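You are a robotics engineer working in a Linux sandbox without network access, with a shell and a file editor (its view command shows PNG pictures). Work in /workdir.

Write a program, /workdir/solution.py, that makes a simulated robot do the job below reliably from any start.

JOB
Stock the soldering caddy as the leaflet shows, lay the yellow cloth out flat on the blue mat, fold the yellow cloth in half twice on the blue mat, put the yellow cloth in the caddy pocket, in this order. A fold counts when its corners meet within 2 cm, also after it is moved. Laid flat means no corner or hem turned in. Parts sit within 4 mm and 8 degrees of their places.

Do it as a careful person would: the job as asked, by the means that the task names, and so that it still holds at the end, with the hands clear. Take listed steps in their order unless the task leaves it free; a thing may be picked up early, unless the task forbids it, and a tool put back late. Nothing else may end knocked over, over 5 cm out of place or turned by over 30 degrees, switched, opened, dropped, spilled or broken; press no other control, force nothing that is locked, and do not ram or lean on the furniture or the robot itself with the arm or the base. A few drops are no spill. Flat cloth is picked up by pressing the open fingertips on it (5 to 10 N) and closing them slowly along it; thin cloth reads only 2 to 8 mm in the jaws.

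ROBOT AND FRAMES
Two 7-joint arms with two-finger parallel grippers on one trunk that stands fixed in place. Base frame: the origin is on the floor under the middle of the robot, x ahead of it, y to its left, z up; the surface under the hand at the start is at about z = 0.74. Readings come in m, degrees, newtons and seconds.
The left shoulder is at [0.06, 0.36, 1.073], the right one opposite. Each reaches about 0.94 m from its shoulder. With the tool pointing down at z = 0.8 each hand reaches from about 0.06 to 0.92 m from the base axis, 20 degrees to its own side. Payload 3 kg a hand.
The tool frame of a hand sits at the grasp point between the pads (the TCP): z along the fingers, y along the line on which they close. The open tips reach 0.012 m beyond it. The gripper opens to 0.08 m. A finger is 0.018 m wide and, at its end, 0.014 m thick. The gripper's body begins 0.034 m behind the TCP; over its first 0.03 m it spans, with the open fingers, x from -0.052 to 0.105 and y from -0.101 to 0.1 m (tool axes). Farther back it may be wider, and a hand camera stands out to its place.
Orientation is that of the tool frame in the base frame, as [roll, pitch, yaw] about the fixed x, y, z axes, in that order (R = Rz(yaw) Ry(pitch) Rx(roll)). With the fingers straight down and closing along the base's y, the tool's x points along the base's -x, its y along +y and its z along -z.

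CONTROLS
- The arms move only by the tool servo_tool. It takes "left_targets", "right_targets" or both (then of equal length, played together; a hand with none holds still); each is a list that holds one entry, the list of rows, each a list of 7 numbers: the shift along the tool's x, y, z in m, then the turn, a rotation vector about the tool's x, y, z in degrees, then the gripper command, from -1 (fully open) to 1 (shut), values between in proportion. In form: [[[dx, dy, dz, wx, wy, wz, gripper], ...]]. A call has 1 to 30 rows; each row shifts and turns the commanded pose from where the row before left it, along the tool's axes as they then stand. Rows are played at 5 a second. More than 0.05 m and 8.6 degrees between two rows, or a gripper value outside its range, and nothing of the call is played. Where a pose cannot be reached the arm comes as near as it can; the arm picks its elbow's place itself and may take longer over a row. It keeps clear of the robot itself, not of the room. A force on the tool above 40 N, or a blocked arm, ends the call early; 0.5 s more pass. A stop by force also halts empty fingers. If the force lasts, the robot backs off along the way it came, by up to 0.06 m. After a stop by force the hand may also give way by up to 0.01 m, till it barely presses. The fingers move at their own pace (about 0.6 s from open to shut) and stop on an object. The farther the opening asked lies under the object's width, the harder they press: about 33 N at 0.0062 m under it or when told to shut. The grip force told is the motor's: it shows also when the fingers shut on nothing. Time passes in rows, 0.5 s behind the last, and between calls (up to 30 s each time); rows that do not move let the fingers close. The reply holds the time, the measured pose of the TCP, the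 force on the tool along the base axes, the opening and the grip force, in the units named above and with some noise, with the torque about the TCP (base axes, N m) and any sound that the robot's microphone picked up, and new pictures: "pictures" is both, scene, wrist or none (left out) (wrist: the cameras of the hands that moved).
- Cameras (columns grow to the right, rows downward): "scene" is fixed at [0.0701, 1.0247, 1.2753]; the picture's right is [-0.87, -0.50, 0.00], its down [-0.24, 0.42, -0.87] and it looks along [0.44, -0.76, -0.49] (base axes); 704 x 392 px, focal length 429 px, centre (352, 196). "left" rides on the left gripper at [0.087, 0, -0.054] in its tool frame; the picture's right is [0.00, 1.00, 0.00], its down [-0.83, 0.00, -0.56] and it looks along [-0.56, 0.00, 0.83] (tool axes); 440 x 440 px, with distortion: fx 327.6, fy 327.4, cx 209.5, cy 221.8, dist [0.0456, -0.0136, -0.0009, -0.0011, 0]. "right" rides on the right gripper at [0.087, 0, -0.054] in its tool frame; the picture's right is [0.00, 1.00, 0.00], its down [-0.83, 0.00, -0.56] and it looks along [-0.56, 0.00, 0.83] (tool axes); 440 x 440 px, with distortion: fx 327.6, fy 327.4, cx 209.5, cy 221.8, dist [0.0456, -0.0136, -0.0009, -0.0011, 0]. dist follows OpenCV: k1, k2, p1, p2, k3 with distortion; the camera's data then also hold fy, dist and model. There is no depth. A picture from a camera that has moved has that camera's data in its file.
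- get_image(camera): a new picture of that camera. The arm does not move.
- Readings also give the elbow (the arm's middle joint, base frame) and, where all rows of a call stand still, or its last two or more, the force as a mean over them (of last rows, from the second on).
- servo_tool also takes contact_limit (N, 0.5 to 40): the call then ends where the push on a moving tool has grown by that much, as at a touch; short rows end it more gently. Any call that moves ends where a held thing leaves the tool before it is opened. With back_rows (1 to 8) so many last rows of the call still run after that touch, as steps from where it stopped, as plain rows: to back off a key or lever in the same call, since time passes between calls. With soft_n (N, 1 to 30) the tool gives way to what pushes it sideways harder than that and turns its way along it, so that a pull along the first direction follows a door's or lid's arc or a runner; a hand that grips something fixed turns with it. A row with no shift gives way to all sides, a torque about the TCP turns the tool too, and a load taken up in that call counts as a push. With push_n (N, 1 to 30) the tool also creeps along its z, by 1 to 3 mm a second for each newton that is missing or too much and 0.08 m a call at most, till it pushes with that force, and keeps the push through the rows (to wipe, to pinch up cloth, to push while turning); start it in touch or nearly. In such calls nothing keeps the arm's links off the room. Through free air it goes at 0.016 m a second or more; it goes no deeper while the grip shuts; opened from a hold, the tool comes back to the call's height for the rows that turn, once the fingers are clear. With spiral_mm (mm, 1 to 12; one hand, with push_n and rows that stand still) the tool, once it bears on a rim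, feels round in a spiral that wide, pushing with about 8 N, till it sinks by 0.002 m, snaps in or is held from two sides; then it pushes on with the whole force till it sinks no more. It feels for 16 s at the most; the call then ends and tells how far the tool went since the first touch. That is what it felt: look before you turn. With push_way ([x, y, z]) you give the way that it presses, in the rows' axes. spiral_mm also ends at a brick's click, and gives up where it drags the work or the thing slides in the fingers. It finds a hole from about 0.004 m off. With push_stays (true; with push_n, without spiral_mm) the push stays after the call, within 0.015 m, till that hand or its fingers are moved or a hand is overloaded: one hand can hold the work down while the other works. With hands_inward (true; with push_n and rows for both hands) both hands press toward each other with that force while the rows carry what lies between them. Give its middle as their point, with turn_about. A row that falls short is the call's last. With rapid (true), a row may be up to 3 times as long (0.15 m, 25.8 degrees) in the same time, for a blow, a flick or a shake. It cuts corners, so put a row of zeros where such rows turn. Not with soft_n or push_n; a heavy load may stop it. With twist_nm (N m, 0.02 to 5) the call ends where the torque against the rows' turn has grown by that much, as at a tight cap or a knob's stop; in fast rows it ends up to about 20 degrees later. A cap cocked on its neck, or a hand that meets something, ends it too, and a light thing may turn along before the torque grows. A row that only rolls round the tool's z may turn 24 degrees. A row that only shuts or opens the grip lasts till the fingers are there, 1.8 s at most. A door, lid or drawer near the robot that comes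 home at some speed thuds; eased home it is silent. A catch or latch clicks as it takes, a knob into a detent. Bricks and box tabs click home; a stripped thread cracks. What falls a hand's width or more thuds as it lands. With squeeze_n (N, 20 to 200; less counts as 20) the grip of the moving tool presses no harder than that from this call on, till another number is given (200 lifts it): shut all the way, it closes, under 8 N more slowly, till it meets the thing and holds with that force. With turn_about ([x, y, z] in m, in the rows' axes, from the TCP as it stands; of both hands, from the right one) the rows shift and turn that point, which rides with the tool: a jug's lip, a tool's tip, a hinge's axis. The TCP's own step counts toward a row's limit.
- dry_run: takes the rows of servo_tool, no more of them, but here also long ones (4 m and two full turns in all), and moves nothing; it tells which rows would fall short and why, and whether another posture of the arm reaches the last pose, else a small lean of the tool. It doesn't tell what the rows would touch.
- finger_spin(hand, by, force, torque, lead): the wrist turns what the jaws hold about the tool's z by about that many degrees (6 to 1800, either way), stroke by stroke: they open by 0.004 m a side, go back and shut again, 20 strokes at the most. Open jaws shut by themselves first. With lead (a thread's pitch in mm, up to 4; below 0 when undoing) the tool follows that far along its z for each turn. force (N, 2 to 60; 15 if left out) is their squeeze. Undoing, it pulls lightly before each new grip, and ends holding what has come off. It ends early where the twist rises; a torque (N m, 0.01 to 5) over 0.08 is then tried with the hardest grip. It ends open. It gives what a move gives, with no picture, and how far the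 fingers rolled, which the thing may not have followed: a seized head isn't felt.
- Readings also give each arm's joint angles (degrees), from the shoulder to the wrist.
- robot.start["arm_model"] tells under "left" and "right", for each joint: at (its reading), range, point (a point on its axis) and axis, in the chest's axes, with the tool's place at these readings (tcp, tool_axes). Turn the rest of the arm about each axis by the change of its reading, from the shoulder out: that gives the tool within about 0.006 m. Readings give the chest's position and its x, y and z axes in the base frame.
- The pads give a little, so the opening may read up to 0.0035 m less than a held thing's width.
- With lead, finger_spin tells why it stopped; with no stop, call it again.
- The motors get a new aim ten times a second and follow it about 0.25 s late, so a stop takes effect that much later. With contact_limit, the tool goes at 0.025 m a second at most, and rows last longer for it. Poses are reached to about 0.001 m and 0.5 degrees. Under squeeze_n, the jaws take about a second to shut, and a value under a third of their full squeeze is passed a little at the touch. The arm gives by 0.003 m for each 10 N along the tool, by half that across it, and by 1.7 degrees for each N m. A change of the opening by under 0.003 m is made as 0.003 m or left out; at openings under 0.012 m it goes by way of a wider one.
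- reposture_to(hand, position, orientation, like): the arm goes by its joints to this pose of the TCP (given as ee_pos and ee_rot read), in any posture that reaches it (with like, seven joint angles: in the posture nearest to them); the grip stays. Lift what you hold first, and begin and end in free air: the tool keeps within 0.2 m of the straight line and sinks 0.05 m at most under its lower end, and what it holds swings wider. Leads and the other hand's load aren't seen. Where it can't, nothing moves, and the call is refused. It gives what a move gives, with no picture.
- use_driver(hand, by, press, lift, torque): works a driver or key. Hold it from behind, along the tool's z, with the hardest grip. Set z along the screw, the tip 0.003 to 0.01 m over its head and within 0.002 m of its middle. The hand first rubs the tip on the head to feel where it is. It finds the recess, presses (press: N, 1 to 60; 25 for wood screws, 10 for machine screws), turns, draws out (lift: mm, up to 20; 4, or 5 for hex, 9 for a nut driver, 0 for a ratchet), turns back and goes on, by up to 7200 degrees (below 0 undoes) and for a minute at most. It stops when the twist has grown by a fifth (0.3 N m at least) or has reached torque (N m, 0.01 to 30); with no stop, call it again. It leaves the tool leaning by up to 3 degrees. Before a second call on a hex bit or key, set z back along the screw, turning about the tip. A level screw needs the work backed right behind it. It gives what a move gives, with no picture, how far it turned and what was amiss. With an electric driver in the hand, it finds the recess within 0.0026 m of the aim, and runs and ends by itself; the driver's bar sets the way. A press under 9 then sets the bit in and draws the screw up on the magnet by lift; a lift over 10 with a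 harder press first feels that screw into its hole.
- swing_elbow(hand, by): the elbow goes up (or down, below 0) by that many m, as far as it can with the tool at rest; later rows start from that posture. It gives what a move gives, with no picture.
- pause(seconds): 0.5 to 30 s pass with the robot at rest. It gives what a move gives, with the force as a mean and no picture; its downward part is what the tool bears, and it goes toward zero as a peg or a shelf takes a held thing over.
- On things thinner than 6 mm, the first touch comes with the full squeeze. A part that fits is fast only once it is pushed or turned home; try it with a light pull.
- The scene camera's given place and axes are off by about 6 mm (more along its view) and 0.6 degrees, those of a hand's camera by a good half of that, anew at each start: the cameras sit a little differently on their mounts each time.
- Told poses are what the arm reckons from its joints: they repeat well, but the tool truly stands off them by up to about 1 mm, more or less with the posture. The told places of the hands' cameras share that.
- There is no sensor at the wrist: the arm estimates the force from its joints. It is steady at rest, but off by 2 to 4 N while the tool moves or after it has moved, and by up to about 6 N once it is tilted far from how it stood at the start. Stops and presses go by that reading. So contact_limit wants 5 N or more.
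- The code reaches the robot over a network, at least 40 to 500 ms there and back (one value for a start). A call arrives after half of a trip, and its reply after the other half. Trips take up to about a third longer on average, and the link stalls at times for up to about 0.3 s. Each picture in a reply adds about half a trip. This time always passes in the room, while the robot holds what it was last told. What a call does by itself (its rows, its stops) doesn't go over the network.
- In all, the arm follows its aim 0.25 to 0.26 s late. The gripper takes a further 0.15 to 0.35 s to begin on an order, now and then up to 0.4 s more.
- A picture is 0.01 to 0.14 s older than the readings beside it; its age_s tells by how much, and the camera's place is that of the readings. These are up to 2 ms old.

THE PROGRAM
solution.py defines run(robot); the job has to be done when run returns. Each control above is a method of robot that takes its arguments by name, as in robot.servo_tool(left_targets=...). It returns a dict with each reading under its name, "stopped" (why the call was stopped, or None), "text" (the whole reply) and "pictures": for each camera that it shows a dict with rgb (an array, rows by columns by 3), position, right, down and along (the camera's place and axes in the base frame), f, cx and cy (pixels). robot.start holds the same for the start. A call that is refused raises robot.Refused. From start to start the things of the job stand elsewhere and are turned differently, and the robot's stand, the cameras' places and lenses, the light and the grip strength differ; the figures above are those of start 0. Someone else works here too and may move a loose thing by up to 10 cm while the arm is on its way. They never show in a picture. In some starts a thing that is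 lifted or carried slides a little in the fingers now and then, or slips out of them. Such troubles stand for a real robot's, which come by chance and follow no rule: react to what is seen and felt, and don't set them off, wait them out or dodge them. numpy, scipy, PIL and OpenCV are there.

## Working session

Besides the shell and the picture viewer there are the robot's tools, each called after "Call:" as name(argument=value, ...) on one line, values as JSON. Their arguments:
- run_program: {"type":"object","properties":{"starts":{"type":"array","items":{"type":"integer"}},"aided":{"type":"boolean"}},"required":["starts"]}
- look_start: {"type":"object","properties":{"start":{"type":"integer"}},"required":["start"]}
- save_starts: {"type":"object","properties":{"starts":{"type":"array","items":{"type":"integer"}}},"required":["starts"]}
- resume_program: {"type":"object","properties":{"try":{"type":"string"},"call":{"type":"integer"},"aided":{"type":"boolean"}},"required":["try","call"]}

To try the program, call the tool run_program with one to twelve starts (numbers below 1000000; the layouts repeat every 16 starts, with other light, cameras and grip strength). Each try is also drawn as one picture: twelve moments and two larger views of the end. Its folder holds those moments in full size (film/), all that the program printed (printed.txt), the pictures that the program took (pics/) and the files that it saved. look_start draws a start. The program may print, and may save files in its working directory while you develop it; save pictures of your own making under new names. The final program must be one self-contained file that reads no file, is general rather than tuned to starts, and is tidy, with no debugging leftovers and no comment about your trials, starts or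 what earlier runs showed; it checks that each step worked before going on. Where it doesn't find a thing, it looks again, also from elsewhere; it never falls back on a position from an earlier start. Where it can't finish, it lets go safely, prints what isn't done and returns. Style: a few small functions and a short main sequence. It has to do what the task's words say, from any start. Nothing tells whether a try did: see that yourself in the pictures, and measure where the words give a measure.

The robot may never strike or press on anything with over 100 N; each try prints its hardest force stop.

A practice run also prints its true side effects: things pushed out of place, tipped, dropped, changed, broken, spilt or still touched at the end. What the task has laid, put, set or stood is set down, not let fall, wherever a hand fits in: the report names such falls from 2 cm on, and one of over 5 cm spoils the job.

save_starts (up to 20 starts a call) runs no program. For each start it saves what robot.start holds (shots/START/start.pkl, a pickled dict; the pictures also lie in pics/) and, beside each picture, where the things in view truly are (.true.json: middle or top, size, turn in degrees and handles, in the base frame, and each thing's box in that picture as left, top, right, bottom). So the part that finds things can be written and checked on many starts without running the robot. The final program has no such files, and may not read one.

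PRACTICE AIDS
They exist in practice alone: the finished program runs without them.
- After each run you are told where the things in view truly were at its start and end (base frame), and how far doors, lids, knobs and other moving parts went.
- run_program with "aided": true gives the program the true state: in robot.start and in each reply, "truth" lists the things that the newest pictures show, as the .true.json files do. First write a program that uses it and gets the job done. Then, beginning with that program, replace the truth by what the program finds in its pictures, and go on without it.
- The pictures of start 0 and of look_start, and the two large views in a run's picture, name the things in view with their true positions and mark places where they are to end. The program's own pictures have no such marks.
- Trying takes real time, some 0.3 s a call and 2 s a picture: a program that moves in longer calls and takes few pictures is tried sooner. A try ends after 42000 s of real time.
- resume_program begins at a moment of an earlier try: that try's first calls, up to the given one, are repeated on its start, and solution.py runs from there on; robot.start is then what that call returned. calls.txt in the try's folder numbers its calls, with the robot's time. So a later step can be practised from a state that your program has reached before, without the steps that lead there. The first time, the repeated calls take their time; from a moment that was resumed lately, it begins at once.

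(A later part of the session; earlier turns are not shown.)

```bash
cd /workdir && ls && ls src exp && wc -l src/*.py
```

```text
__pycache__
b.sh
build.sh
ds.pkl
ed.py
exp
fake.py
flat.pkl
keep001.pkl
keep002.pkl
keep003.pkl
keep004.pkl
keep005.pkl
keep006.pkl
keep007.pkl
keep008.pkl
keep009.pkl
keep010.pkl
keep011.pkl
keep012.pkl
keep013.pkl
keep014.pkl
keep015.pkl
keep016.pkl
keep017.pkl
keep018.pkl
keep019.pkl
keep020.pkl
keep021.pkl
keep022.pkl
keep023.pkl
keep024.pkl
keep025.pkl
keep026.pkl
keep027.pkl
keep028.pkl
keep029.pkl
keep030.pkl
keep031.pkl
keep032.pkl
lc.sh
lg.sh
log.txt
lr.sh
m.py
mp.py
off.py
pics
pk.py
runs
seq.py
shots
solution.py
src
start0
t_at.py
t_box.py
t_caddy0.py
t_cal.py
t_cls.py
t_col.py
t_conv.py
t_corner.py
t_dbg.py
t_dry.py
t_dry2.py
t_ds.py
t_dsf.py
t_dsv.py
t_ear.py
t_find.py
t_flat.py
t_flat2.py
t_flat3.py
t_flaw.py
t_fold.py
t_gap.py
t_gate.py
t_hem.py
t_hov.py
t_lip.py
t_loop.py
t_once.py
t_ops.py
t_pic.py
t_pin.py
t_place.py
t_plan.py
t_plan2.py
t_plan3.py
t_pocket.py
t_pocket2.py
t_prof.py
t_rel.py
t_res.py
t_res2.py
t_seq.py
t_shear.py
t_shear2.py
t_side.py
t_smoke.py
t_smoke2.py
t_smoke3.py
t_ter.py
t_top.py
t_track.py
t_track2.py
t_trail.py
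t_train.py
t_train2.py
t_unc.py
t_why.py
t_zoom.py
top.py
v
exp:
a_core_039.py
d_stock_039.py
dbg.py
e1.py
e10.py
e11.py
e12.py
e13.py
e14.py
e15.py
e16.py
e17.py
e18.py
e19.py
e2.py
e20.py
e21.py
e22.py
e23.py
e24.py
e25.py
e26.py
e27.py
e28.py
e3.py
e4.py
e5.py
e6.py
e7.py
e8.py
e9.py
e_shape_039.py
r1.py
r2.py
r3.py
r4.py
r5.py
r6.py
r7.py
r8.py
r9.py
res.py
sol_039.py
sol_040.py
sol_043.py
sol_044.py

src:
a_core.py
b_view.py
b_view_old.py
c_bench.py
c_bench_old.py
c_parts.py
core0.py
d_bench.py
d_find.py
d_find_047.py
d_stock.py
d_stock_047.py
e_cloth.py
e_shape.py
e_shape_028.py
e_shape_033.py
e_shape_038.py
e_shape_047.py
f_cloth.py
f_cloth_021.py
f_cloth_024.py
f_cloth_028.py
f_cloth_033.py
f_cloth_038.py
f_cloth_039.py
f_cloth_040.py
f_cloth_043.py
f_cloth_044.py
f_cloth_047.py
g_main.py
view0.py
   309 src/a_core.py
   116 src/b_view.py
    52 src/b_view_old.py
    31 src/c_bench.py
    31 src/c_bench_old.py
   100 src/c_parts.py
    96 src/core0.py
    94 src/d_bench.py
   146 src/d_find.py
   148 src/d_find_047.py
   365 src/d_stock.py
   358 src/d_stock_047.py
   285 src/e_cloth.py
   151 src/e_shape.py
    77 src/e_shape_028.py
    93 src/e_shape_033.py
   120 src/e_shape_038.py
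   127 src/e_shape_047.py
   628 src/f_cloth.py
   256 src/f_cloth_021.py
   317 src/f_cloth_024.py
   356 src/f_cloth_028.py
   368 src/f_cloth_033.py
   474 src/f_cloth_038.py
   528 src/f_cloth_039.py
   560 src/f_cloth_040.py
   592 src/f_cloth_043.py
   571 src/f_cloth_044.py
   588 src/f_cloth_047.py
    21 src/g_main.py
    34 src/view0.py
  7992 total
```

```bash
cd /workdir && cat src/f_cloth.py
```

```text
# ---------------------------------------------------------------- the cloth: taking it and laying it

BITE, GAP, INSET = 0.045, 0.008, 0.009
THICK, RIDGE = 0.002, 0.044
LIP, ONCE_OFF, TWICE_OFF, STOWED_OFF = 0.0095, 0.007, 0.009, 0.018
EMPTY, TWOFOLD, FOURFOLD = 0.0009, 0.0018, 0.0026


class Pinch:
    """A grip on the cloth's edge: one finger on the mat outside it, the other on the cloth."""

    def __init__(self, hand, point, normal, to_partner, layers=1, lean=None, bite=BITE):
        self.hand, self.point, self.normal, self.layers = hand, point, normal, layers
        self.bite, self.wide, self.floor = bite, bite + GAP, 0.0
        self.calm, self.least = (-0.2, EMPTY) if layers == 1 else (0.0, 0.003 if hand == "left" else 0.0015)
        self.inward = across(normal) * np.sign(across(normal) @ to_partner)
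        self.yaw = heading(self.inward)
        if lean is None:
            lean = np.interp(norm(to_partner), [0.13, 0.22], [14 if hand == "left" else 22, 0])
        self.upright = leaned(tool(self.yaw), self.inward, lean)
        self.R = leaned(self.upright, -normal, 0.4 + 1.6 * layers)
        self.start, self.end = point - normal * (bite - GAP) / 2, point - normal * (bite - 0.006)

    def pose(self, xy, height, turned=0.0, trail=0.0):
        """The pose that has the shut fingertips at a height over the mat; trail swings them to the far side."""
        R = turn(UP, turned) @ turn(np.r_[self.inward * (1 if self.hand == "left" else -1), 0], trail) @ self.upright
        R = in_reach(self.hand, above(xy, height + 0.012), R)[1]
        return above(xy, height + tip_depth(R, 0.002)), R

    def pressing(self, height, shut=0.0):
        """The pose that has the fingertips at a height over the cloth, open or shut by a share."""
        xy = self.start + (self.end - self.start) * shut
        R = in_reach(self.hand, above(xy, self.floor + height + 0.016), self.R)[1]
        return above(xy, self.floor + THICK * self.layers + height + tip_depth(R, self.wide * (1 - shut))), R

    def margin(self, terrain):
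        """The least room that the reach, the mat's edge and the things on the bench leave to this grip."""
        p = above(self.start, self.floor + 0.004 + tip_depth(self.R, self.wide))
        wrist = abs(nearest(self.yaw - easy_yaw(self.hand, p), 0))
        reach = min(reach_left(self.hand, above(xy, 0.014), self.R) for xy in (self.start, self.end))
        on_mat = (self.point + self.normal * (GAP + 0.014) - terrain.bench.corner)[0] + 0.008
        return min(reach + 0.01, on_mat, (150 - wrist) / 1000, self.stretch() - self.calm, terrain.room_for_hand((p, self.R), self.wide))

    def stretch(self):
        """How far the arm is out beyond the folded postures in which a pressing hand chatters."""
        return norm(self.end - 0.21 * self.R[:2, 2] - SHOULDER[self.hand][:2]) - 0.47


class Ridge(Pinch):
    """A grip with both fingers on the cloth, which rises between them along the line to the other hand."""

    def __init__(self, hand, point, to_partner, layers, leans):
        super().__init__(hand, point, across(unit(to_partner)), to_partner, layers)
        self.start = self.end = point
        self.wide, self.calm, self.least = RIDGE, 0.02, TWOFOLD
        for lean in leans:
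            self.R = self.upright = leaned(tool(self.yaw), to_partner, lean)
            if self.stretch() > 0.06:
                break


class HemRidge(Ridge):
    """The left hand's ridge at the hems of two layers: it lands nearly upright, and then tips onto the lower one."""

    def __init__(self, hem, to_partner):
        super().__init__("left", hem + to_partner * 0.002, to_partner, 2, [6])
        self.upright, self.least = leaned(self.R, to_partner, 16), FOURFOLD


class Lip(Pinch):
    """A grip on both faces of a hem that stands up; the fingers pass over one that lies flat."""

    def __init__(self, hand, corner, normal, inward):
        super().__init__(hand, corner + inward * 0.013, normal, inward)
        self.start = self.end = self.point - self.normal * 0.014
        self.wide, self.R = 0.04, self.upright


def edge_grips(left, right, outward, leans=(None, None), **options):
    """Both hands' grips on the edge between two corners."""
    along = unit(left - right)
    left, right = left - along * INSET, right + along * INSET
    return [Pinch("left", left, outward, right - left, lean=leans[0], **options),
            Pinch("right", right, outward, left - right, lean=leans[1], **options)]


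def sheet_grips(corners):
    """Both ends of the open cloth's middle line."""
    left, right = corners[:2].mean(0), corners[2:].mean(0)
    way = unit(right - left)
    return [Ridge("left", left + way * 0.018, way, 1, [0]), Ridge("right", right - way * 0.018, -way, 1, [0, 8, 15, 22])]


def strip_grips(hem, spine):
    """Both ends of the strip's middle line."""
    way = unit(spine - hem)
    return [HemRidge(hem, way), Ridge("right", spine - way * 0.012, -way, 2, [24])]


def stack_grips(corners, bite=0.037):
    """Both ends of the folded cloth's near edge."""
    return edge_grips(corners[0], corners[3], across(unit(corners[0] - corners[3])), (5, 24), layers=4, bite=bite)


def elbow_room(grips):
    return min(arms_apart(*((above(xy, 0.014), g.R) for g, xy in zip(grips, places)))
               for places in ([g.start for g in grips], [g.end for g in grips]))


def come_over(rig, grips):
    """Brings the open hands just over their grips, the left one from its own side."""
    if all(g.hand == "left" for g in grips):
        rig.travel("right", *RIGHT_REST)
    for g in grips[::-1]:
        p, R = g.pressing(0.12)
        aside = [0, 0.12, 0.03] if g.hand == "left" and len(grips) > 1 else 0
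        if not rig.go({g.hand: [in_reach(g.hand, p + aside, g.R) + (g.wide,)]}):
            return False
    return rig.go({g.hand: [g.pressing(height) for height in (0.08, 0.035, 0.02, 0.012, 0.008)] for g in grips})


def stroke(rig, grip, shift, tip):
    """Presses both hands down, while the left one slides inward or tips about its fingertips."""
    (p, R), steps = rig.pose("left"), np.clip(np.arange(8) / 5, 0, 1)
    axes = [leaned(R, grip.inward, tip * s) for s in steps]
    track = [(p + (R - S)[:, 2] * 0.012 + np.r_[grip.inward * shift * s, 0], S, grip.wide) for s, S in zip(steps, axes)]
    rig.play({"left": track, "right": [(*rig.pose("right"), grip.wide)] * 8}, push_n=7, squeeze_n=200)


def hem_shown(rig, grip):
    """How far the cloth reaches out behind the middles of the left fingertips, at the one where it is least."""
    view, (p, R), behind = rig.view("left"), rig.pose("left"), np.arange(0.04, 0, -0.0005)
    tips = [above(p + R @ [0, side * 0.029, 0.012], 0) for side in (1, -1)]
    on_cloth = [sample(yellow(view), view.pixels(tip - np.outer(behind, np.r_[grip.inward, 0]))) > 0.5 for tip in tips]
    return min(max(behind[seen], default=0) for seen in on_cloth)


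def bare_lower_hem(rig, grip):
    """Slides the top layer back till enough of the hem below it shows, and tips the fingers onto that."""
    slid, more = 0.0, 0.01
    stroke(rig, grip, 0, 0)
    while more > 0.002 and slid < 0.024:
        stroke(rig, grip, more, 0)
        slid, more = slid + more, min(0.0125 - hem_shown(rig, grip), 0.007)
        log("  hem lacks", more)  #DEV
    stroke(rig, grip, 0, 16)


def slide_back(rig, grip):
    """Holds the ridge lightly, and draws its outer layer back out to the hem of the inner one."""
    (p, R), out = raised(rig.pose("left"), 0.003), -np.r_[grip.inward, 0]
    rig.play({"left": [(p + out * s, R, 0.006) for s in np.r_[[0] * 4, np.linspace(0, 0.008, 5), 0.008]]})
    say(rig, "slid back")  #DEV


def gather(rig, grips):
    """Presses the open fingers on the cloth and shuts them slowly."""
    hands, least = [g.hand for g in grips], 0.01 + THICK * grips[-1].layers
    for attempt in range(3):
        wide = min(grips[0].wide, max(rig.width(hand) for hand in hands))
        openings = np.r_[[wide] * 6, np.arange(wide - 0.0045, least + 0.001, -0.0045), [least] * 2]
        shifts = (wide - np.r_[wide, wide, openings[:-2]]) / 2
        stop = rig.play({g.hand: [(rig.pose(g.hand)[0] + np.r_[unit(g.end - g.start), 0] * s, rig.pose(g.hand)[1], opening)
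                                  for s, opening in zip(shifts, openings)] for g in grips}, push_n=7, squeeze_n=200)
        if not stop or max(rig.width(hand) for hand in hands) < 0.02:
            break
    if isinstance(grips[0], HemRidge):
        slide_back(rig, grips[0])
    rig.play({hand: [(*raised(rig.pose(hand), 0.001), 0)] * 4 for hand in hands})


def pinch_up(rig, grips):
    """Takes the cloth by these grips; lets go again unless all hands hold all its layers."""
    hands = [g.hand for g in grips]
    if come_over(rig, grips):
        if isinstance(grips[0], HemRidge):
            bare_lower_hem(rig, grips[0])
        gather(rig, grips)
        for g in grips:
            if rig.width(g.hand) < min(g.least, TWOFOLD) and rig.go({g.hand: [g.pressing(up) + (g.wide,) for up in (0.012, 0.02, 0.02, 0.012, 0.008)]}):
                log("  REGRIP", g.hand)  #DEV
                gather(rig, [g])
        say(rig, "pinched %s %d stretch %s" % (type(grips[0]).__name__, grips[-1].layers, np.round([g.stretch() for g in grips], 2)), hands)  #DEV
        if all(rig.width(g.hand) > g.least for g in grips):
            return True
    log("  PINCH FAILED")  #DEV
    back_off(rig, hands)
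    return False


def take_by_faces(rig, grips):
    """Shuts the fingers just over the cloth, on an edge that stands up; gives the grips that hold it."""
    if not come_over(rig, grips):
        return []
    shares = np.r_[0, np.linspace(0, 1, 8), 1, 1, 1]
    rig.play({g.hand: [g.pressing(0.004, late) + (g.wide * (1 - s),) for s, late in zip(shares, np.r_[0, shares])] for g in grips})
    say(rig, "lip grip %d" % grips[0].layers, [g.hand for g in grips])  #DEV
    return [g for g in grips if rig.width(g.hand) > g.least]


def back_off(rig, hands):
    rig.play({hand: [(*raised(rig.pose(hand), up), 0.04) for up in (0.003, 0.004, 0.005, 0.02, 0.05, 0.09)] for hand in hands})


class Carry:
    """The hands that hold the cloth; they move as one, given by their middle and the heading along the held edge."""

    def __init__(self, rig, grips):
        self.rig, self.grips, self.hands = rig, grips, [g.hand for g in grips]
        places = [rig.pose(g.hand)[0][:2] if rig else g.end for g in grips]
        self.start, self.half = np.mean(places, 0), norm(places[0] - places[-1]) / 2
        self.line = nearest(heading(places[0] - places[-1] if self.half else across(grips[0].normal)), 80)

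    def poses(self, middle, height, line, trail=0):
        return [g.pose(middle + toward(line) * self.half * side, height, line - self.line, trail) for g, side in zip(self.grips, (1, -1))]

    def move(self, stages, speed, **options):
        return self.rig.move(dict(zip(self.hands, zip(*(self.poses(*stage) for stage in stages)))), speed, **options)

    def lift(self, over, to, height, line):
        """Peels the cloth off the mat and takes it, hanging, to a place."""
        over = (self.start + over) / 2
        stages = [(self.start, 0.04, self.line), (over, height * 0.7, self.line)]
        stages += [(over + (to - over) * s, height + 0.02, self.line + (line - self.line) * s) for s in (0.2, 0.4, 0.6, 0.8, 1)]
        self.move(stages + [(to, height, line)] * 3, 0.18, pictures=PICS)

    def tighten(self, middle, height, line, most):
        """Parts the hands, each by so much at the most, till the cloth between them is taut."""
        track, before = [], self.half
        for self.half in np.arange(before, np.clip(0.139, before, before + most) + 0.003, 0.0025):
            track.append([pose + (self.rig.opening[hand],) for hand, pose in zip(HANDS, self.poses(middle, height, line))])
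        stop = self.rig.play(dict(zip(HANDS, zip(*track))), contact_limit=6)
        self.half = norm(self.rig.pose("left")[0] - self.rig.pose("right")[0]) / 2 - 0.003 * bool(stop)
        say(self.rig, "tightened %.3f to %.3f" % (2 * before, 2 * self.half))  #DEV

    def lay(self, hem, way, length, line):
        """Lays most of the hanging length along a way, the trailing hem ending at a place."""
        stages = (-0.05, length + 0.012), (-0.01, length - 0.008), (length - 0.02, 0.035)
        self.move([(hem + way * ahead, height, line) for ahead, height in stages], 0.12)

    def is_flipped(self, way, line):
        """Whether cloth that is laid along a way comes to lie the other side up."""
        return toward(heading(self.grips[0].normal) + line - self.line) @ way < 0

    def let_go(self, way, flipped, wide=BITE + GAP):
        """Opens the fingers so that the cloth between them unrolls along the way; a hem that is turned over is wiped open."""
        if flipped:
            steps = [(0, 0, 0.03), (0, 0, 0.03)] + [(s, 0, 0.03) for s in np.arange(0.014, wide + 0.022, 0.012)]
        else:
            opening = np.linspace(0.02, wide, 5)
            steps = [(s / 2, 0, w) for s, w in zip(np.r_[0, 0, opening], np.r_[opening, wide, wide])]
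        steps += [(steps[-1][0], up, steps[-1][2]) for up in (0.02, 0.05)]
        tracks = {hand: [] for hand in self.hands}
        for hand, (s, up, opening) in itertools.product(self.hands, steps):
            p, R = self.rig.pose(hand)
            q, S = in_reach(hand, p + np.r_[way * s, up], R)
            tracks[hand].append((q + UP * (tip_depth(S, opening) - tip_depth(R, 0.002)), S, opening))
        self.rig.play(tracks, pictures=PICS)


# ---------------------------------------------------------------- the cloth: where to lay it

def room_on_mat(terrain, corners):
    x, y = (corners - terrain.bench.corner).T
    hems = np.linspace(corners, np.roll(corners, 1, 0), 12).reshape(-1, 2)
    room = terrain.room(np.c_[hems, [MAT + 0.003] * len(hems)])
    return min(x.min() - 0.005, y.min() + 0.405, room.min() - 0.012 - np.mean(room < 0))


def carry_margins(terrain, grips, line, stages):
    """The room for both hands at these stages (middle, height, how far they may lean to reach) of laying the cloth."""
    carry = Carry(None, grips)
    for middle, height, lean in stages:
        for g, side in zip(grips, (1, -1)):
            yield lean + reach_left(g.hand, above(middle + toward(line) * carry.half * side, height), turn(UP, line - carry.line) @ g.upright)
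        poses = carry.poses(middle, height, line)
        yield 2 * (arms_apart(*poses) - 0.04)
        yield from (2 * terrain.room_for_hand(pose, 0.03) for pose in poses)


def grip_margins(terrain, grips):
    yield from (g.stretch() - g.calm for g in grips)
    yield 2 * (elbow_room(grips) - 0.04)
    yield from (g.margin(terrain) for g in grips)


def flat_margins(terrain, middle, u):
    """The room for laying the open cloth, for taking its far edge and for taking its middle line."""
    corners = corners_of(middle, u, SIDE, SIDE)
    yield room_on_mat(terrain, corners)
    yield from grip_margins(terrain, sheet_grips(corners))
< truncated lines 292-351 >
...hand, above(end - way * s, 0.36)) > -0.1)
    rig.go({hand: [(above(grip.end, 0.08), None), in_reach(hand, above(shape.middle, 0.3), grip.R), in_reach(hand, above(end - way * back, 0.38), R)]})
    rig.move({hand: [in_reach(hand, above(end - way * back * s, z), R) for s, z in ((0.85, 0.31), (0.55, 0.19), (0.1, 0.045), (0, 0.03))]})
    Carry(rig, [grip]).let_go(way, R[:2, 1] @ way * (grip.upright[:2, 1] @ grip.normal) < 0, 0.03)
    return end + way * BITE / 2


def sweep(rig, terrain, shape, tried):
    """Draws the cloth out by its best tip."""
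    grips = []
    for i, grip in tip_grips(shape, shape.is_folded()):
        worth = shape.corner(i)[1] + 8 * norm(shape[i] - shape.middle) - sum(norm(shape[i] - p) < 0.06 for p in tried)
        worth += 0.2 * (grip.hand == "right") - abs(nearest(grip.yaw - easy_yaw(grip.hand, above(shape[i], 0)), 0)) / 1000
        grips.append((worth + 30 * min(grip.margin(terrain), 0) - 2 * (grip.margin(terrain) < 0) + 6 * min(grip.stretch(), 0), grip))
    grip = max(grips, key=lambda pair: pair[0])[1]
    log("  sweep", grip.hand, grip.point, shape.is_folded())  #DEV
    return tried[-2:] + [draw_out(rig, terrain.bench, shape, grip)]


def fetch_back(rig, terrain, shape):
    """Draws cloth that lies on the caddy or its board back onto the mat."""
    spots = [shape.middle + (point - shape.middle) * s for point in shape.ring[::20] for s in (0.2, 0.5, 0.7)]
    grips = [Ridge("right", spot, toward(yaw), 4, [0]) for spot in spots for yaw in (0, 45, 90)]
    for grip in grips:
        grip.floor = terrain.heights[terrain.cell(grip.point)] - MAT
    log("  fetch back")  #DEV
    return [draw_out(rig, terrain.bench, shape, max(grips, key=lambda grip: grip.margin(terrain)))]


def beside(shape, tip, side):
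    """The place on the outline next to a tip at which to grip it, and the outward normal there."""
    point, normal = shape.line(tip + 2 * side, tip + 14 * side)
    return point + across(normal) * side * (INSET - 0.016), normal


def spread_choices(shape):
    """Pairs of places on the outline to lift the cloth by, each with its worth; the first is at a corner."""
    looks = {i: shape.corner(i)[1] for i in shape.tips}
    for i, s, k in itertools.product(shape.tips, (-1, 1), range(60, 200)):
        j = i + k * s
        length, other = norm(shape[j] - shape[i]), looks.get(j % len(shape.ring))
        if other is not None and -0.06 < length - SIDE < 0.02:
            worth = looks[i] + other + (0.2 + looks[i] * other) * np.exp(-((length - SIDE + 0.005) / 0.02) ** 2)
            yield worth - 8 * shape.waviness(i, j), beside(shape, i, s), beside(shape, j, -s)
        elif k % 4 == 0 and 0.14 < length < 0.28 and shape.waviness(j - 14, j + 14) < 0.008:
            worth = 1.5 * looks[i] - 2 * abs(length - 0.22) - 10 * shape.waviness(j - 14, j + 14)
            yield worth - 5 * shape.waviness(i, j), beside(shape, i, s), shape.line(j - 9, j + 9)


def plan_spread(terrain, shape, tried):
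    """The best two grips that the hands can take, and the hand that has the corner; far edges come to lie flatter."""
    plans = []
    for (worth, *places), hands in itertools.product(spread_choices(shape), (HANDS, HANDS[::-1])):
        apart = places[0][0] - places[1][0]
        grips = sorted((Pinch(h, *place, apart * s) for h, place, s in zip(hands, places, (-1, 1))), key=lambda g: g.hand)
        line = nearest(heading(grips[0].end - grips[1].end), 80)
        if -5 < line < 182:
            worth -= abs(line - 90) / 400 + sum(0.25 * (norm(g.point - p) < 0.05) for g in grips for p in tried)
            worth += 0.15 * (hands[0] == "left") + 2 * shape.area / SIDE ** 2 * all(g.normal @ toward(line - 90) > 0 for g in grips)
            plans.append((worth + 4 * sum(min(g.stretch(), 0) for g in grips), grips, hands[0]))
    for worth, grips, lead in sorted(plans, key=lambda plan: -plan[0]):
        if worth > -0.3 and min(g.margin(terrain) for g in grips) > 0 and elbow_room(grips) > 0.055:
            log("  plan", worth, lead, np.array([g.point for g in grips]), elbow_room(grips))  #DEV
            return grips, lead


def spread(rig, shape, place, tried, grips, lead):
    """Lifts the cloth with both hands till it hangs free, and lays it down from far to near."""
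    if not pinch_up(rig, grips):
        return tried + [g.point for g in grips] * 2
    carry, (middle, u) = Carry(rig, grips), place
    line, length = heading(u) + 90, SIDE - BITE
    carry.lift(shape.middle, middle + u * 0.1, length + 0.04, line)
    carry.tighten(middle + u * 0.1, length + 0.04, line, 0.07)
    rest = max(SIDE / 2 - INSET - carry.half - 0.015, 0)
    end = middle - u * (length - SIDE / 2) + toward(line) * (rest if lead == "left" else -rest)
    length += min(rest, 0.025)
    carry.move([(end + u * (length - 0.03), length + 0.035, line)] * 3, 0.18)
    carry.lay(end + u * length, -u, length, line)
    carry.move([(end, 0.005, line)], 0.1)
    log("  laid flipped", carry.is_flipped(-u, line))  #DEV
    carry.let_go(-u, carry.is_flipped(-u, line))
    return [rig.pose(hand)[0][:2] for hand in HANDS]


def wipe(rig, terrain, hand, corner, out, length):
    """Strokes a corner outward with shut fingertips, just clear of the mat."""
    stages = [(length, 0.13), (length, 0.03), (length, 0.012), (length, 0.0035), (0.012, 0.0035), (0.007, 0.0035), (0.007, 0.012)]
    strokes = []
    for yaw in heading(out) + np.arange(0, 360, 45):
        axes = [in_reach(hand, above(corner - out * back, 0.014), tool(yaw))[1] for back, _ in stages]
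        poses = [(above(corner - out * back, height + tip_depth(R, 0)), R, 0) for (back, height), R in zip(stages, axes)]
        room = min(min(terrain.room_for_hand(pose[:2], 0), reach_left(hand, *pose[:2]) + 0.01, 0.015) for pose in poses[3:6])
        strokes.append((room - abs(nearest(yaw - easy_yaw(hand, poses[0][0]), 0)) / 20000, poses))
    room, poses = max(strokes, key=lambda stroke: stroke[0])
    log("  wipe", hand, corner, length, room)  #DEV
    if room > 0 and rig.go({hand: poses[:2]}):
        rig.move({hand: poses[2:]}, 0.06)
    rig.lift([hand], 0.14)


def smooth(rig, terrain, shape, u):
    """Wipes out the corners that are turned in; gives the shape as seen from right above it then."""
    for look in range(3):
        shape = look_at_cloth(rig, terrain.bench, shape.middle)
        corners = shape.corners(u)
        missing = shape.missing(corners)
        shape.flaw()  #DEV
        if look == 2 or not 0.008 + 0.002 * look < missing.max() < 0.04:
            return shape
        for i in (i for i in (2, 3, 0, 1) if missing[i] > 0.008):
            park(rig, terrain.bench, HANDS[i < 2])
            wipe(rig, terrain, HANDS[i >= 2], corners[i], unit(corners[i] - shape.middle), 2 * missing[i] + 0.04)


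def uncurl(rig, bench, left, right, u, lipped):
    """Takes the hem between two corners by its faces where it stands up; bends it over along u and lays it back."""
    along = unit(left - right)
    grips = list(itertools.compress([Lip("left", left, -u, -along), Lip("right", right, -u, along)], lipped))
    if not lipped[0]:
        park(rig, bench, "left")
    held = take_by_faces(rig, grips)
    for g in set(grips) - set(held):
        back_off(rig, [g.hand])
        park(rig, bench, g.hand)
    if held:
        carry, way = Carry(rig, held), u if len(held) > 1 else 0.7 * u + 0.4 * held[0].inward
        arc = [(carry.start + way * s, height, carry.line) for s, height in ((0.005, 0.025), (0.05, 0.055), (0.11, 0.06), (0.17, 0.022))]
        carry.move(arc + [(carry.start + way * 0.18, 0.01, carry.line)] * 3 + arc[::-1] + [(carry.start - u * 0.004, 0.017, carry.line)], 0.12)
        carry.let_go(np.zeros(2), False, 0.04)


def flatten_corners(rig, bench, shape, u):
    """Uncurls the corners that stand up; gives the shape then, and how high the highest corner still stands."""
    for look in range(3):
        corners = shape.corners(u)
        heights = corner_heights(rig, bench, shape, corners)
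        if look == 2 or heights.max() < LIP + 0.001 * look:
            return shape, heights.max()
        for left, right, side in ((1, 2, -1), (0, 3, 1)):
            lipped = heights[[left, right]] > LIP
            if lipped.any():
                uncurl(rig, bench, corners[left], corners[right], -across(unit(corners[left] - corners[right])) * side, lipped)
        shape = look_at_cloth(rig, bench, shape.middle)


def lay_flat(rig, terrain, place):
    """Works the cloth open step by step; gives its corners once it lies flat where it can be folded."""
    tried, areas, allowed = [], [], 0.0105
    for attempt in range(30):
        shape = look_at_cloth(rig, terrain.bench)
        if shape.flaw() < 0.032:
            shape = smooth(rig, terrain, shape, place[1])
        if shape.flaw() < 0.022:
            shape, lip = flatten_corners(rig, terrain.bench, shape, place[1])
            corners = shape.corners(place[1])
            log("  gate", shape.flaw(), shape.shortfall(corners), lip, allowed)  #DEV
            log("  ridge margins", np.round(list(grip_margins(terrain, sheet_grips(corners))), 3))  #DEV
            if max(shape.flaw(), shape.shortfall(corners), 0.9 * lip) < allowed and min(grip_margins(terrain, sheet_grips(corners))) > -0.005:
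                return corners
            allowed = min(allowed + 0.001, 0.016)
        areas.append(shape.area / SIDE ** 2)
        stuck = len(areas) > 9 or len(areas) > 2 and max(areas[-2:]) < min(areas[-3] + 0.03, 0.8)
        plan = areas[-1] > 0.3 and not stuck and not shape.is_folded() and plan_spread(terrain, shape, tried)
        if plan:
            tried = spread(rig, shape, place, tried, *plan)
        elif shape.middle[1] > terrain.bench.corner[1] + 0.02:
            tried, areas = fetch_back(rig, terrain, look_at_cloth(rig, terrain.bench, terrain.bench.pocket, 0.02)), []
        else:
            tried, areas = sweep(rig, terrain, shape, tried), []
    raise Unfinished("the cloth could not be laid flat")


# ---------------------------------------------------------------- the cloth: folding it

# Stages of laying the cloth down: how far the hands are ahead of the hems' place, how high, and how far their tips trail.
FIRST_FOLD = (-0.053, 0.1375, 0), (-0.01, 0.1175, 0), (0.1005, 0.03, 0), (0.1275, 0.008, 0)
SECOND_FOLD = (-0.075, 0.1375, 0), (-0.035, 0.1175, 10), (0.07, 0.055, 26), (0.126, 0.036, 28), (0.124, 0.022, 15), (0.12, 0.012, 0)
STOWING = (-0.068, 0.157, 0), (-0.02, 0.145, 10), (0.04, 0.1, 24), (0.09, 0.07, 28), (0.128, 0.052, 28), (0.126, 0.038, 15), (0.123, 0.026, 0)


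def drape(rig, grips, hem, way, stages):
    """Lifts the cloth by a ridge till its halves hang together, and drags them along a way as it lays them down."""
    carry, line = Carry(rig, grips), nearest(heading(way) + 90, 80, 180)
    start, height = hem + way * (stages[0][0] - 0.003), stages[0][1] + 0.008
    carry.lift(carry.start, start, height, line)
    carry.tighten(start, height, line, 0.06 * carry.half)
    gaps("hanging")  #DEV
    stages = [(hem + way * ahead, height, line, trail) for ahead, height, trail in stages]
    carry.move(stages[:3], 0.12)
    gaps("comb")  #DEV
    carry.move(stages[3:], 0.08, pictures=PICS)
    gaps("draped")  #DEV
    carry.let_go(way, False, 0.045)


def fold_once(rig, corners, place):
    """Folds the flat cloth into a strip; tells whether the hands got hold of it."""
    grips, (middle, u) = sheet_grips(corners), place
    aimed(grips)  #DEV
    if not pinch_up(rig, grips):
        return False
    drape(rig, grips, middle + across(u) * SIDE / 4, -across(u), FIRST_FOLD)
    return True


def fold_again(rig, bench, strip, place):
    """Folds the strip into a square if its layers match; tells whether the hands got hold of both."""
    for attempt in range(2):
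        shape = look_at_cloth(rig, bench, strip[0], 0.003)
        gaps("ONCE")  #DEV
        if shape.mismatch(strip[1], SIDE, SIDE / 2) > ONCE_OFF:
            return False
        corners, (middle, u) = shape.corners(strip[1]), place
        way = -across(unit(corners[1] - corners[0]))
        inside = corners[:2].mean(0) + way * SIDE / 4
        grips = strip_grips(shape.edge(inside, -way), shape.edge(inside, way))
        if pinch_up(rig, grips):
            drape(rig, grips, middle + u * SIDE / 4, -u, SECOND_FOLD)
            return True
    return False


def take_stack(rig, corners, standing):
    """Takes the folded cloth by its spine, by the faces while that stands up; gives the grips if both hands hold it."""
    grips = stack_grips(corners, 0.03 if standing else 0.037)
    if not standing:
        return pinch_up(rig, grips) and grips
    for g in grips:
        g.R = g.upright
    if len(take_by_faces(rig, grips)) == 2:
        return grips
    back_off(rig, HANDS)


def lay_in_pocket(rig, bench, grips, middle):
    """Lifts the folded cloth and draws it into the pocket over the far rim, which combs its layers back."""
    carry, hem = Carry(rig, grips), bench.pocket + [0.07, -0.004]
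    carry.lift(middle, hem - [STOWING[0][0], 0], 0.19, 90)
    gaps("carried")  #DEV
    carry.move([(hem - [ahead, 0], height, 90, trail) for ahead, height, trail in STOWING], 0.1, pictures=PICS)
    gaps("down")  #DEV
    carry.let_go(toward(180), False, 0.028)


def into_pocket(rig, bench, place):
    """Puts the cloth into the pocket if it is folded neatly; tells whether it lies there as neatly."""
    for attempt in range(3):
        shape = look_at_cloth(rig, bench, place[0], 0.005)
        gaps("TWICE")  #DEV
        if shape.mismatch(place[1], SIDE / 2, SIDE / 2) > TWICE_OFF:
            return False
        peek(rig, bench, shape, place[1])  #DEV
        grips = take_stack(rig, shape.corners(place[1]), attempt == 0)
        if grips:
            gaps("stack")  #DEV
            lay_in_pocket(rig, bench, grips, shape.middle)
            shape = look_at_cloth(rig, bench, bench.pocket, HOLE_FLOOR - MAT + 0.005)
            gaps("POCKET")  #DEV
            log("  inside", abs(shape.ring - bench.pocket).max())  #DEV
            peek(rig, bench, shape, toward(0))  #DEV
            return shape.mismatch(toward(0), SIDE / 2, SIDE / 2) < STOWED_OFF and abs(shape.ring - bench.pocket).max() < 0.108
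    return False


def stow_cloth(rig, bench):
    """Lays the cloth flat, folds it twice and puts it into the pocket; begins anew where the layers don't match."""
    look_at_cloth(rig, bench)
    terrain = Terrain(bench, bench.solids())
    rig.keep_off = terrain.keep_off
    flat = best_place(terrain, range(0, 31, 5), flat_margins)
    strip = best_place(terrain, range(30, 61, 5), strip_margins)
    stack = best_place(terrain, range(0, 41, 10), stack_margins, 0.27)
    for attempt in range(8):
        corners = lay_flat(rig, terrain, flat)
        if fold_once(rig, corners, strip) and fold_again(rig, bench, strip, stack) and into_pocket(rig, bench, stack):
            return
    raise Unfinished("the cloth could not be folded neatly")
```

```bash
cd /workdir && sed -n 288,355p src/f_cloth.py
```

```text
    """The room for laying the open cloth, for taking its far edge and for taking its middle line."""
    corners = corners_of(middle, u, SIDE, SIDE)
    yield room_on_mat(terrain, corners)
    yield from grip_margins(terrain, sheet_grips(corners))
    grips = edge_grips(*corners[1:3], u)
    yield from grip_margins(terrain, grips)
    yield from carry_margins(terrain, grips, heading(u) + 90, [(middle - u * 0.11, 0.01, 0.06), (middle + u * 0.17, 0.27, 0.12)])


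def strip_margins(terrain, middle, u):
    """The room for laying the cloth as a strip along u with its spine on the right, and for taking that up."""
    hem, spine = (middle + across(u) * side * SIDE / 4 for side in (1, -1))
    yield room_on_mat(terrain, corners_of(middle, u, SIDE, SIDE / 2))
    yield from grip_margins(terrain, strip_grips(hem, spine))
    grips = sheet_grips(corners_of(middle, u, SIDE, SIDE))
    yield from carry_margins(terrain, grips, heading(u), [(hem, 0.13, 0.05), (spine, 0.01, 0.04)])


def stack_margins(terrain, middle, u):
    """The room for laying the cloth folded twice, from far to near, and for taking it up again."""
    corners = corners_of(middle, u, SIDE / 2, SIDE / 2)
    yield room_on_mat(terrain, corners)
    yield from grip_margins(terrain, stack_grips(corners))
    grips = strip_grips(corners[:2].mean(0) - across(u) * 0.013, corners[2:].mean(0))
    yield from carry_margins(terrain, grips, heading(u) + 90, [(middle + u * 0.16, 0.14, 0.08), (middle - u * 0.06, 0.012, 0.03)])


def best_place(terrain, headings, margins, ahead=0.21):
    """The middle and the direction that leave the most room."""
    best, most = None, -1.0
    for step in (0.02, 0.005):
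        centre, angles = (best[0], heading(best[1]) + np.array([-3, 0, 3])) if best else (terrain.bench.corner + [ahead, -0.18], headings)
        for x, y, angle in itertools.product(*[range(-2, 3) if best else sorted(range(-4, 5), key=abs)] * 2, angles):
            place, least = (centre + step * np.array([x, y]), toward(angle)), 1.0
            for margin in margins(terrain, *place):
                least = min(least, margin)
                if least <= most:
                    break
            else:
                best, most = place, least
    log("  place", best[0] - terrain.bench.corner, heading(best[1]), np.round(list(margins(terrain, *best)), 3))  #DEV
    return best


# ---------------------------------------------------------------- the cloth: laying it flat

def tip_grips(shape, top_only):
    """One-hand grips at the outline's tips, by the edge or on the top layer, each with its tip."""
    for i, hand, side in itertools.product(shape.tips or [0], HANDS, (1, -1)):
        out = shape.line(i - 15, i + 15)[1]
        if top_only:
            yield i, Ridge(hand, shape[i] - out * 0.045, out * side, 2, [0])
        else:
            yield i, Pinch(hand, shape[i] - out * 0.004, out, across(out) * side)


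def draw_out(rig, bench, shape, grip):
    """Lifts the cloth with one hand and draws it out on the mat, so that a corner of it trails; tells where the hand was."""
    hand, row = grip.hand, min(0.29, 0.58 - bench.corner[0])
    end, way = (bench.corner + [row, -0.37], toward(-87)) if hand == "right" else (bench.corner + [row - 0.14, -0.07], toward(125))
    if not pinch_up(rig, [grip]):
        return grip.point
    R = tool(nearest(grip.yaw + heading(way) - heading(grip.normal), easy_yaw(hand, above(end, 0)), 180))
    back = max(s for s in np.arange(0.1, 0.34, 0.02) if s < 0.11 or reach_left(hand, above(end - way * s, 0.36)) > -0.1)
    rig.go({hand: [(above(grip.end, 0.08), None), in_reach(hand, above(shape.middle, 0.3), grip.R), in_reach(hand, above(end - way * back, 0.38), R)]})
    rig.move({hand: [in_reach(hand, above(end - way * back * s, z), R) for s, z in ((0.85, 0.31), (0.55, 0.19), (0.1, 0.045), (0, 0.03))]})
    Carry(rig, [grip]).let_go(way, R[:2, 1] @ way * (grip.upright[:2, 1] @ grip.normal) < 0, 0.03)
    return end + way * BITE / 2
```

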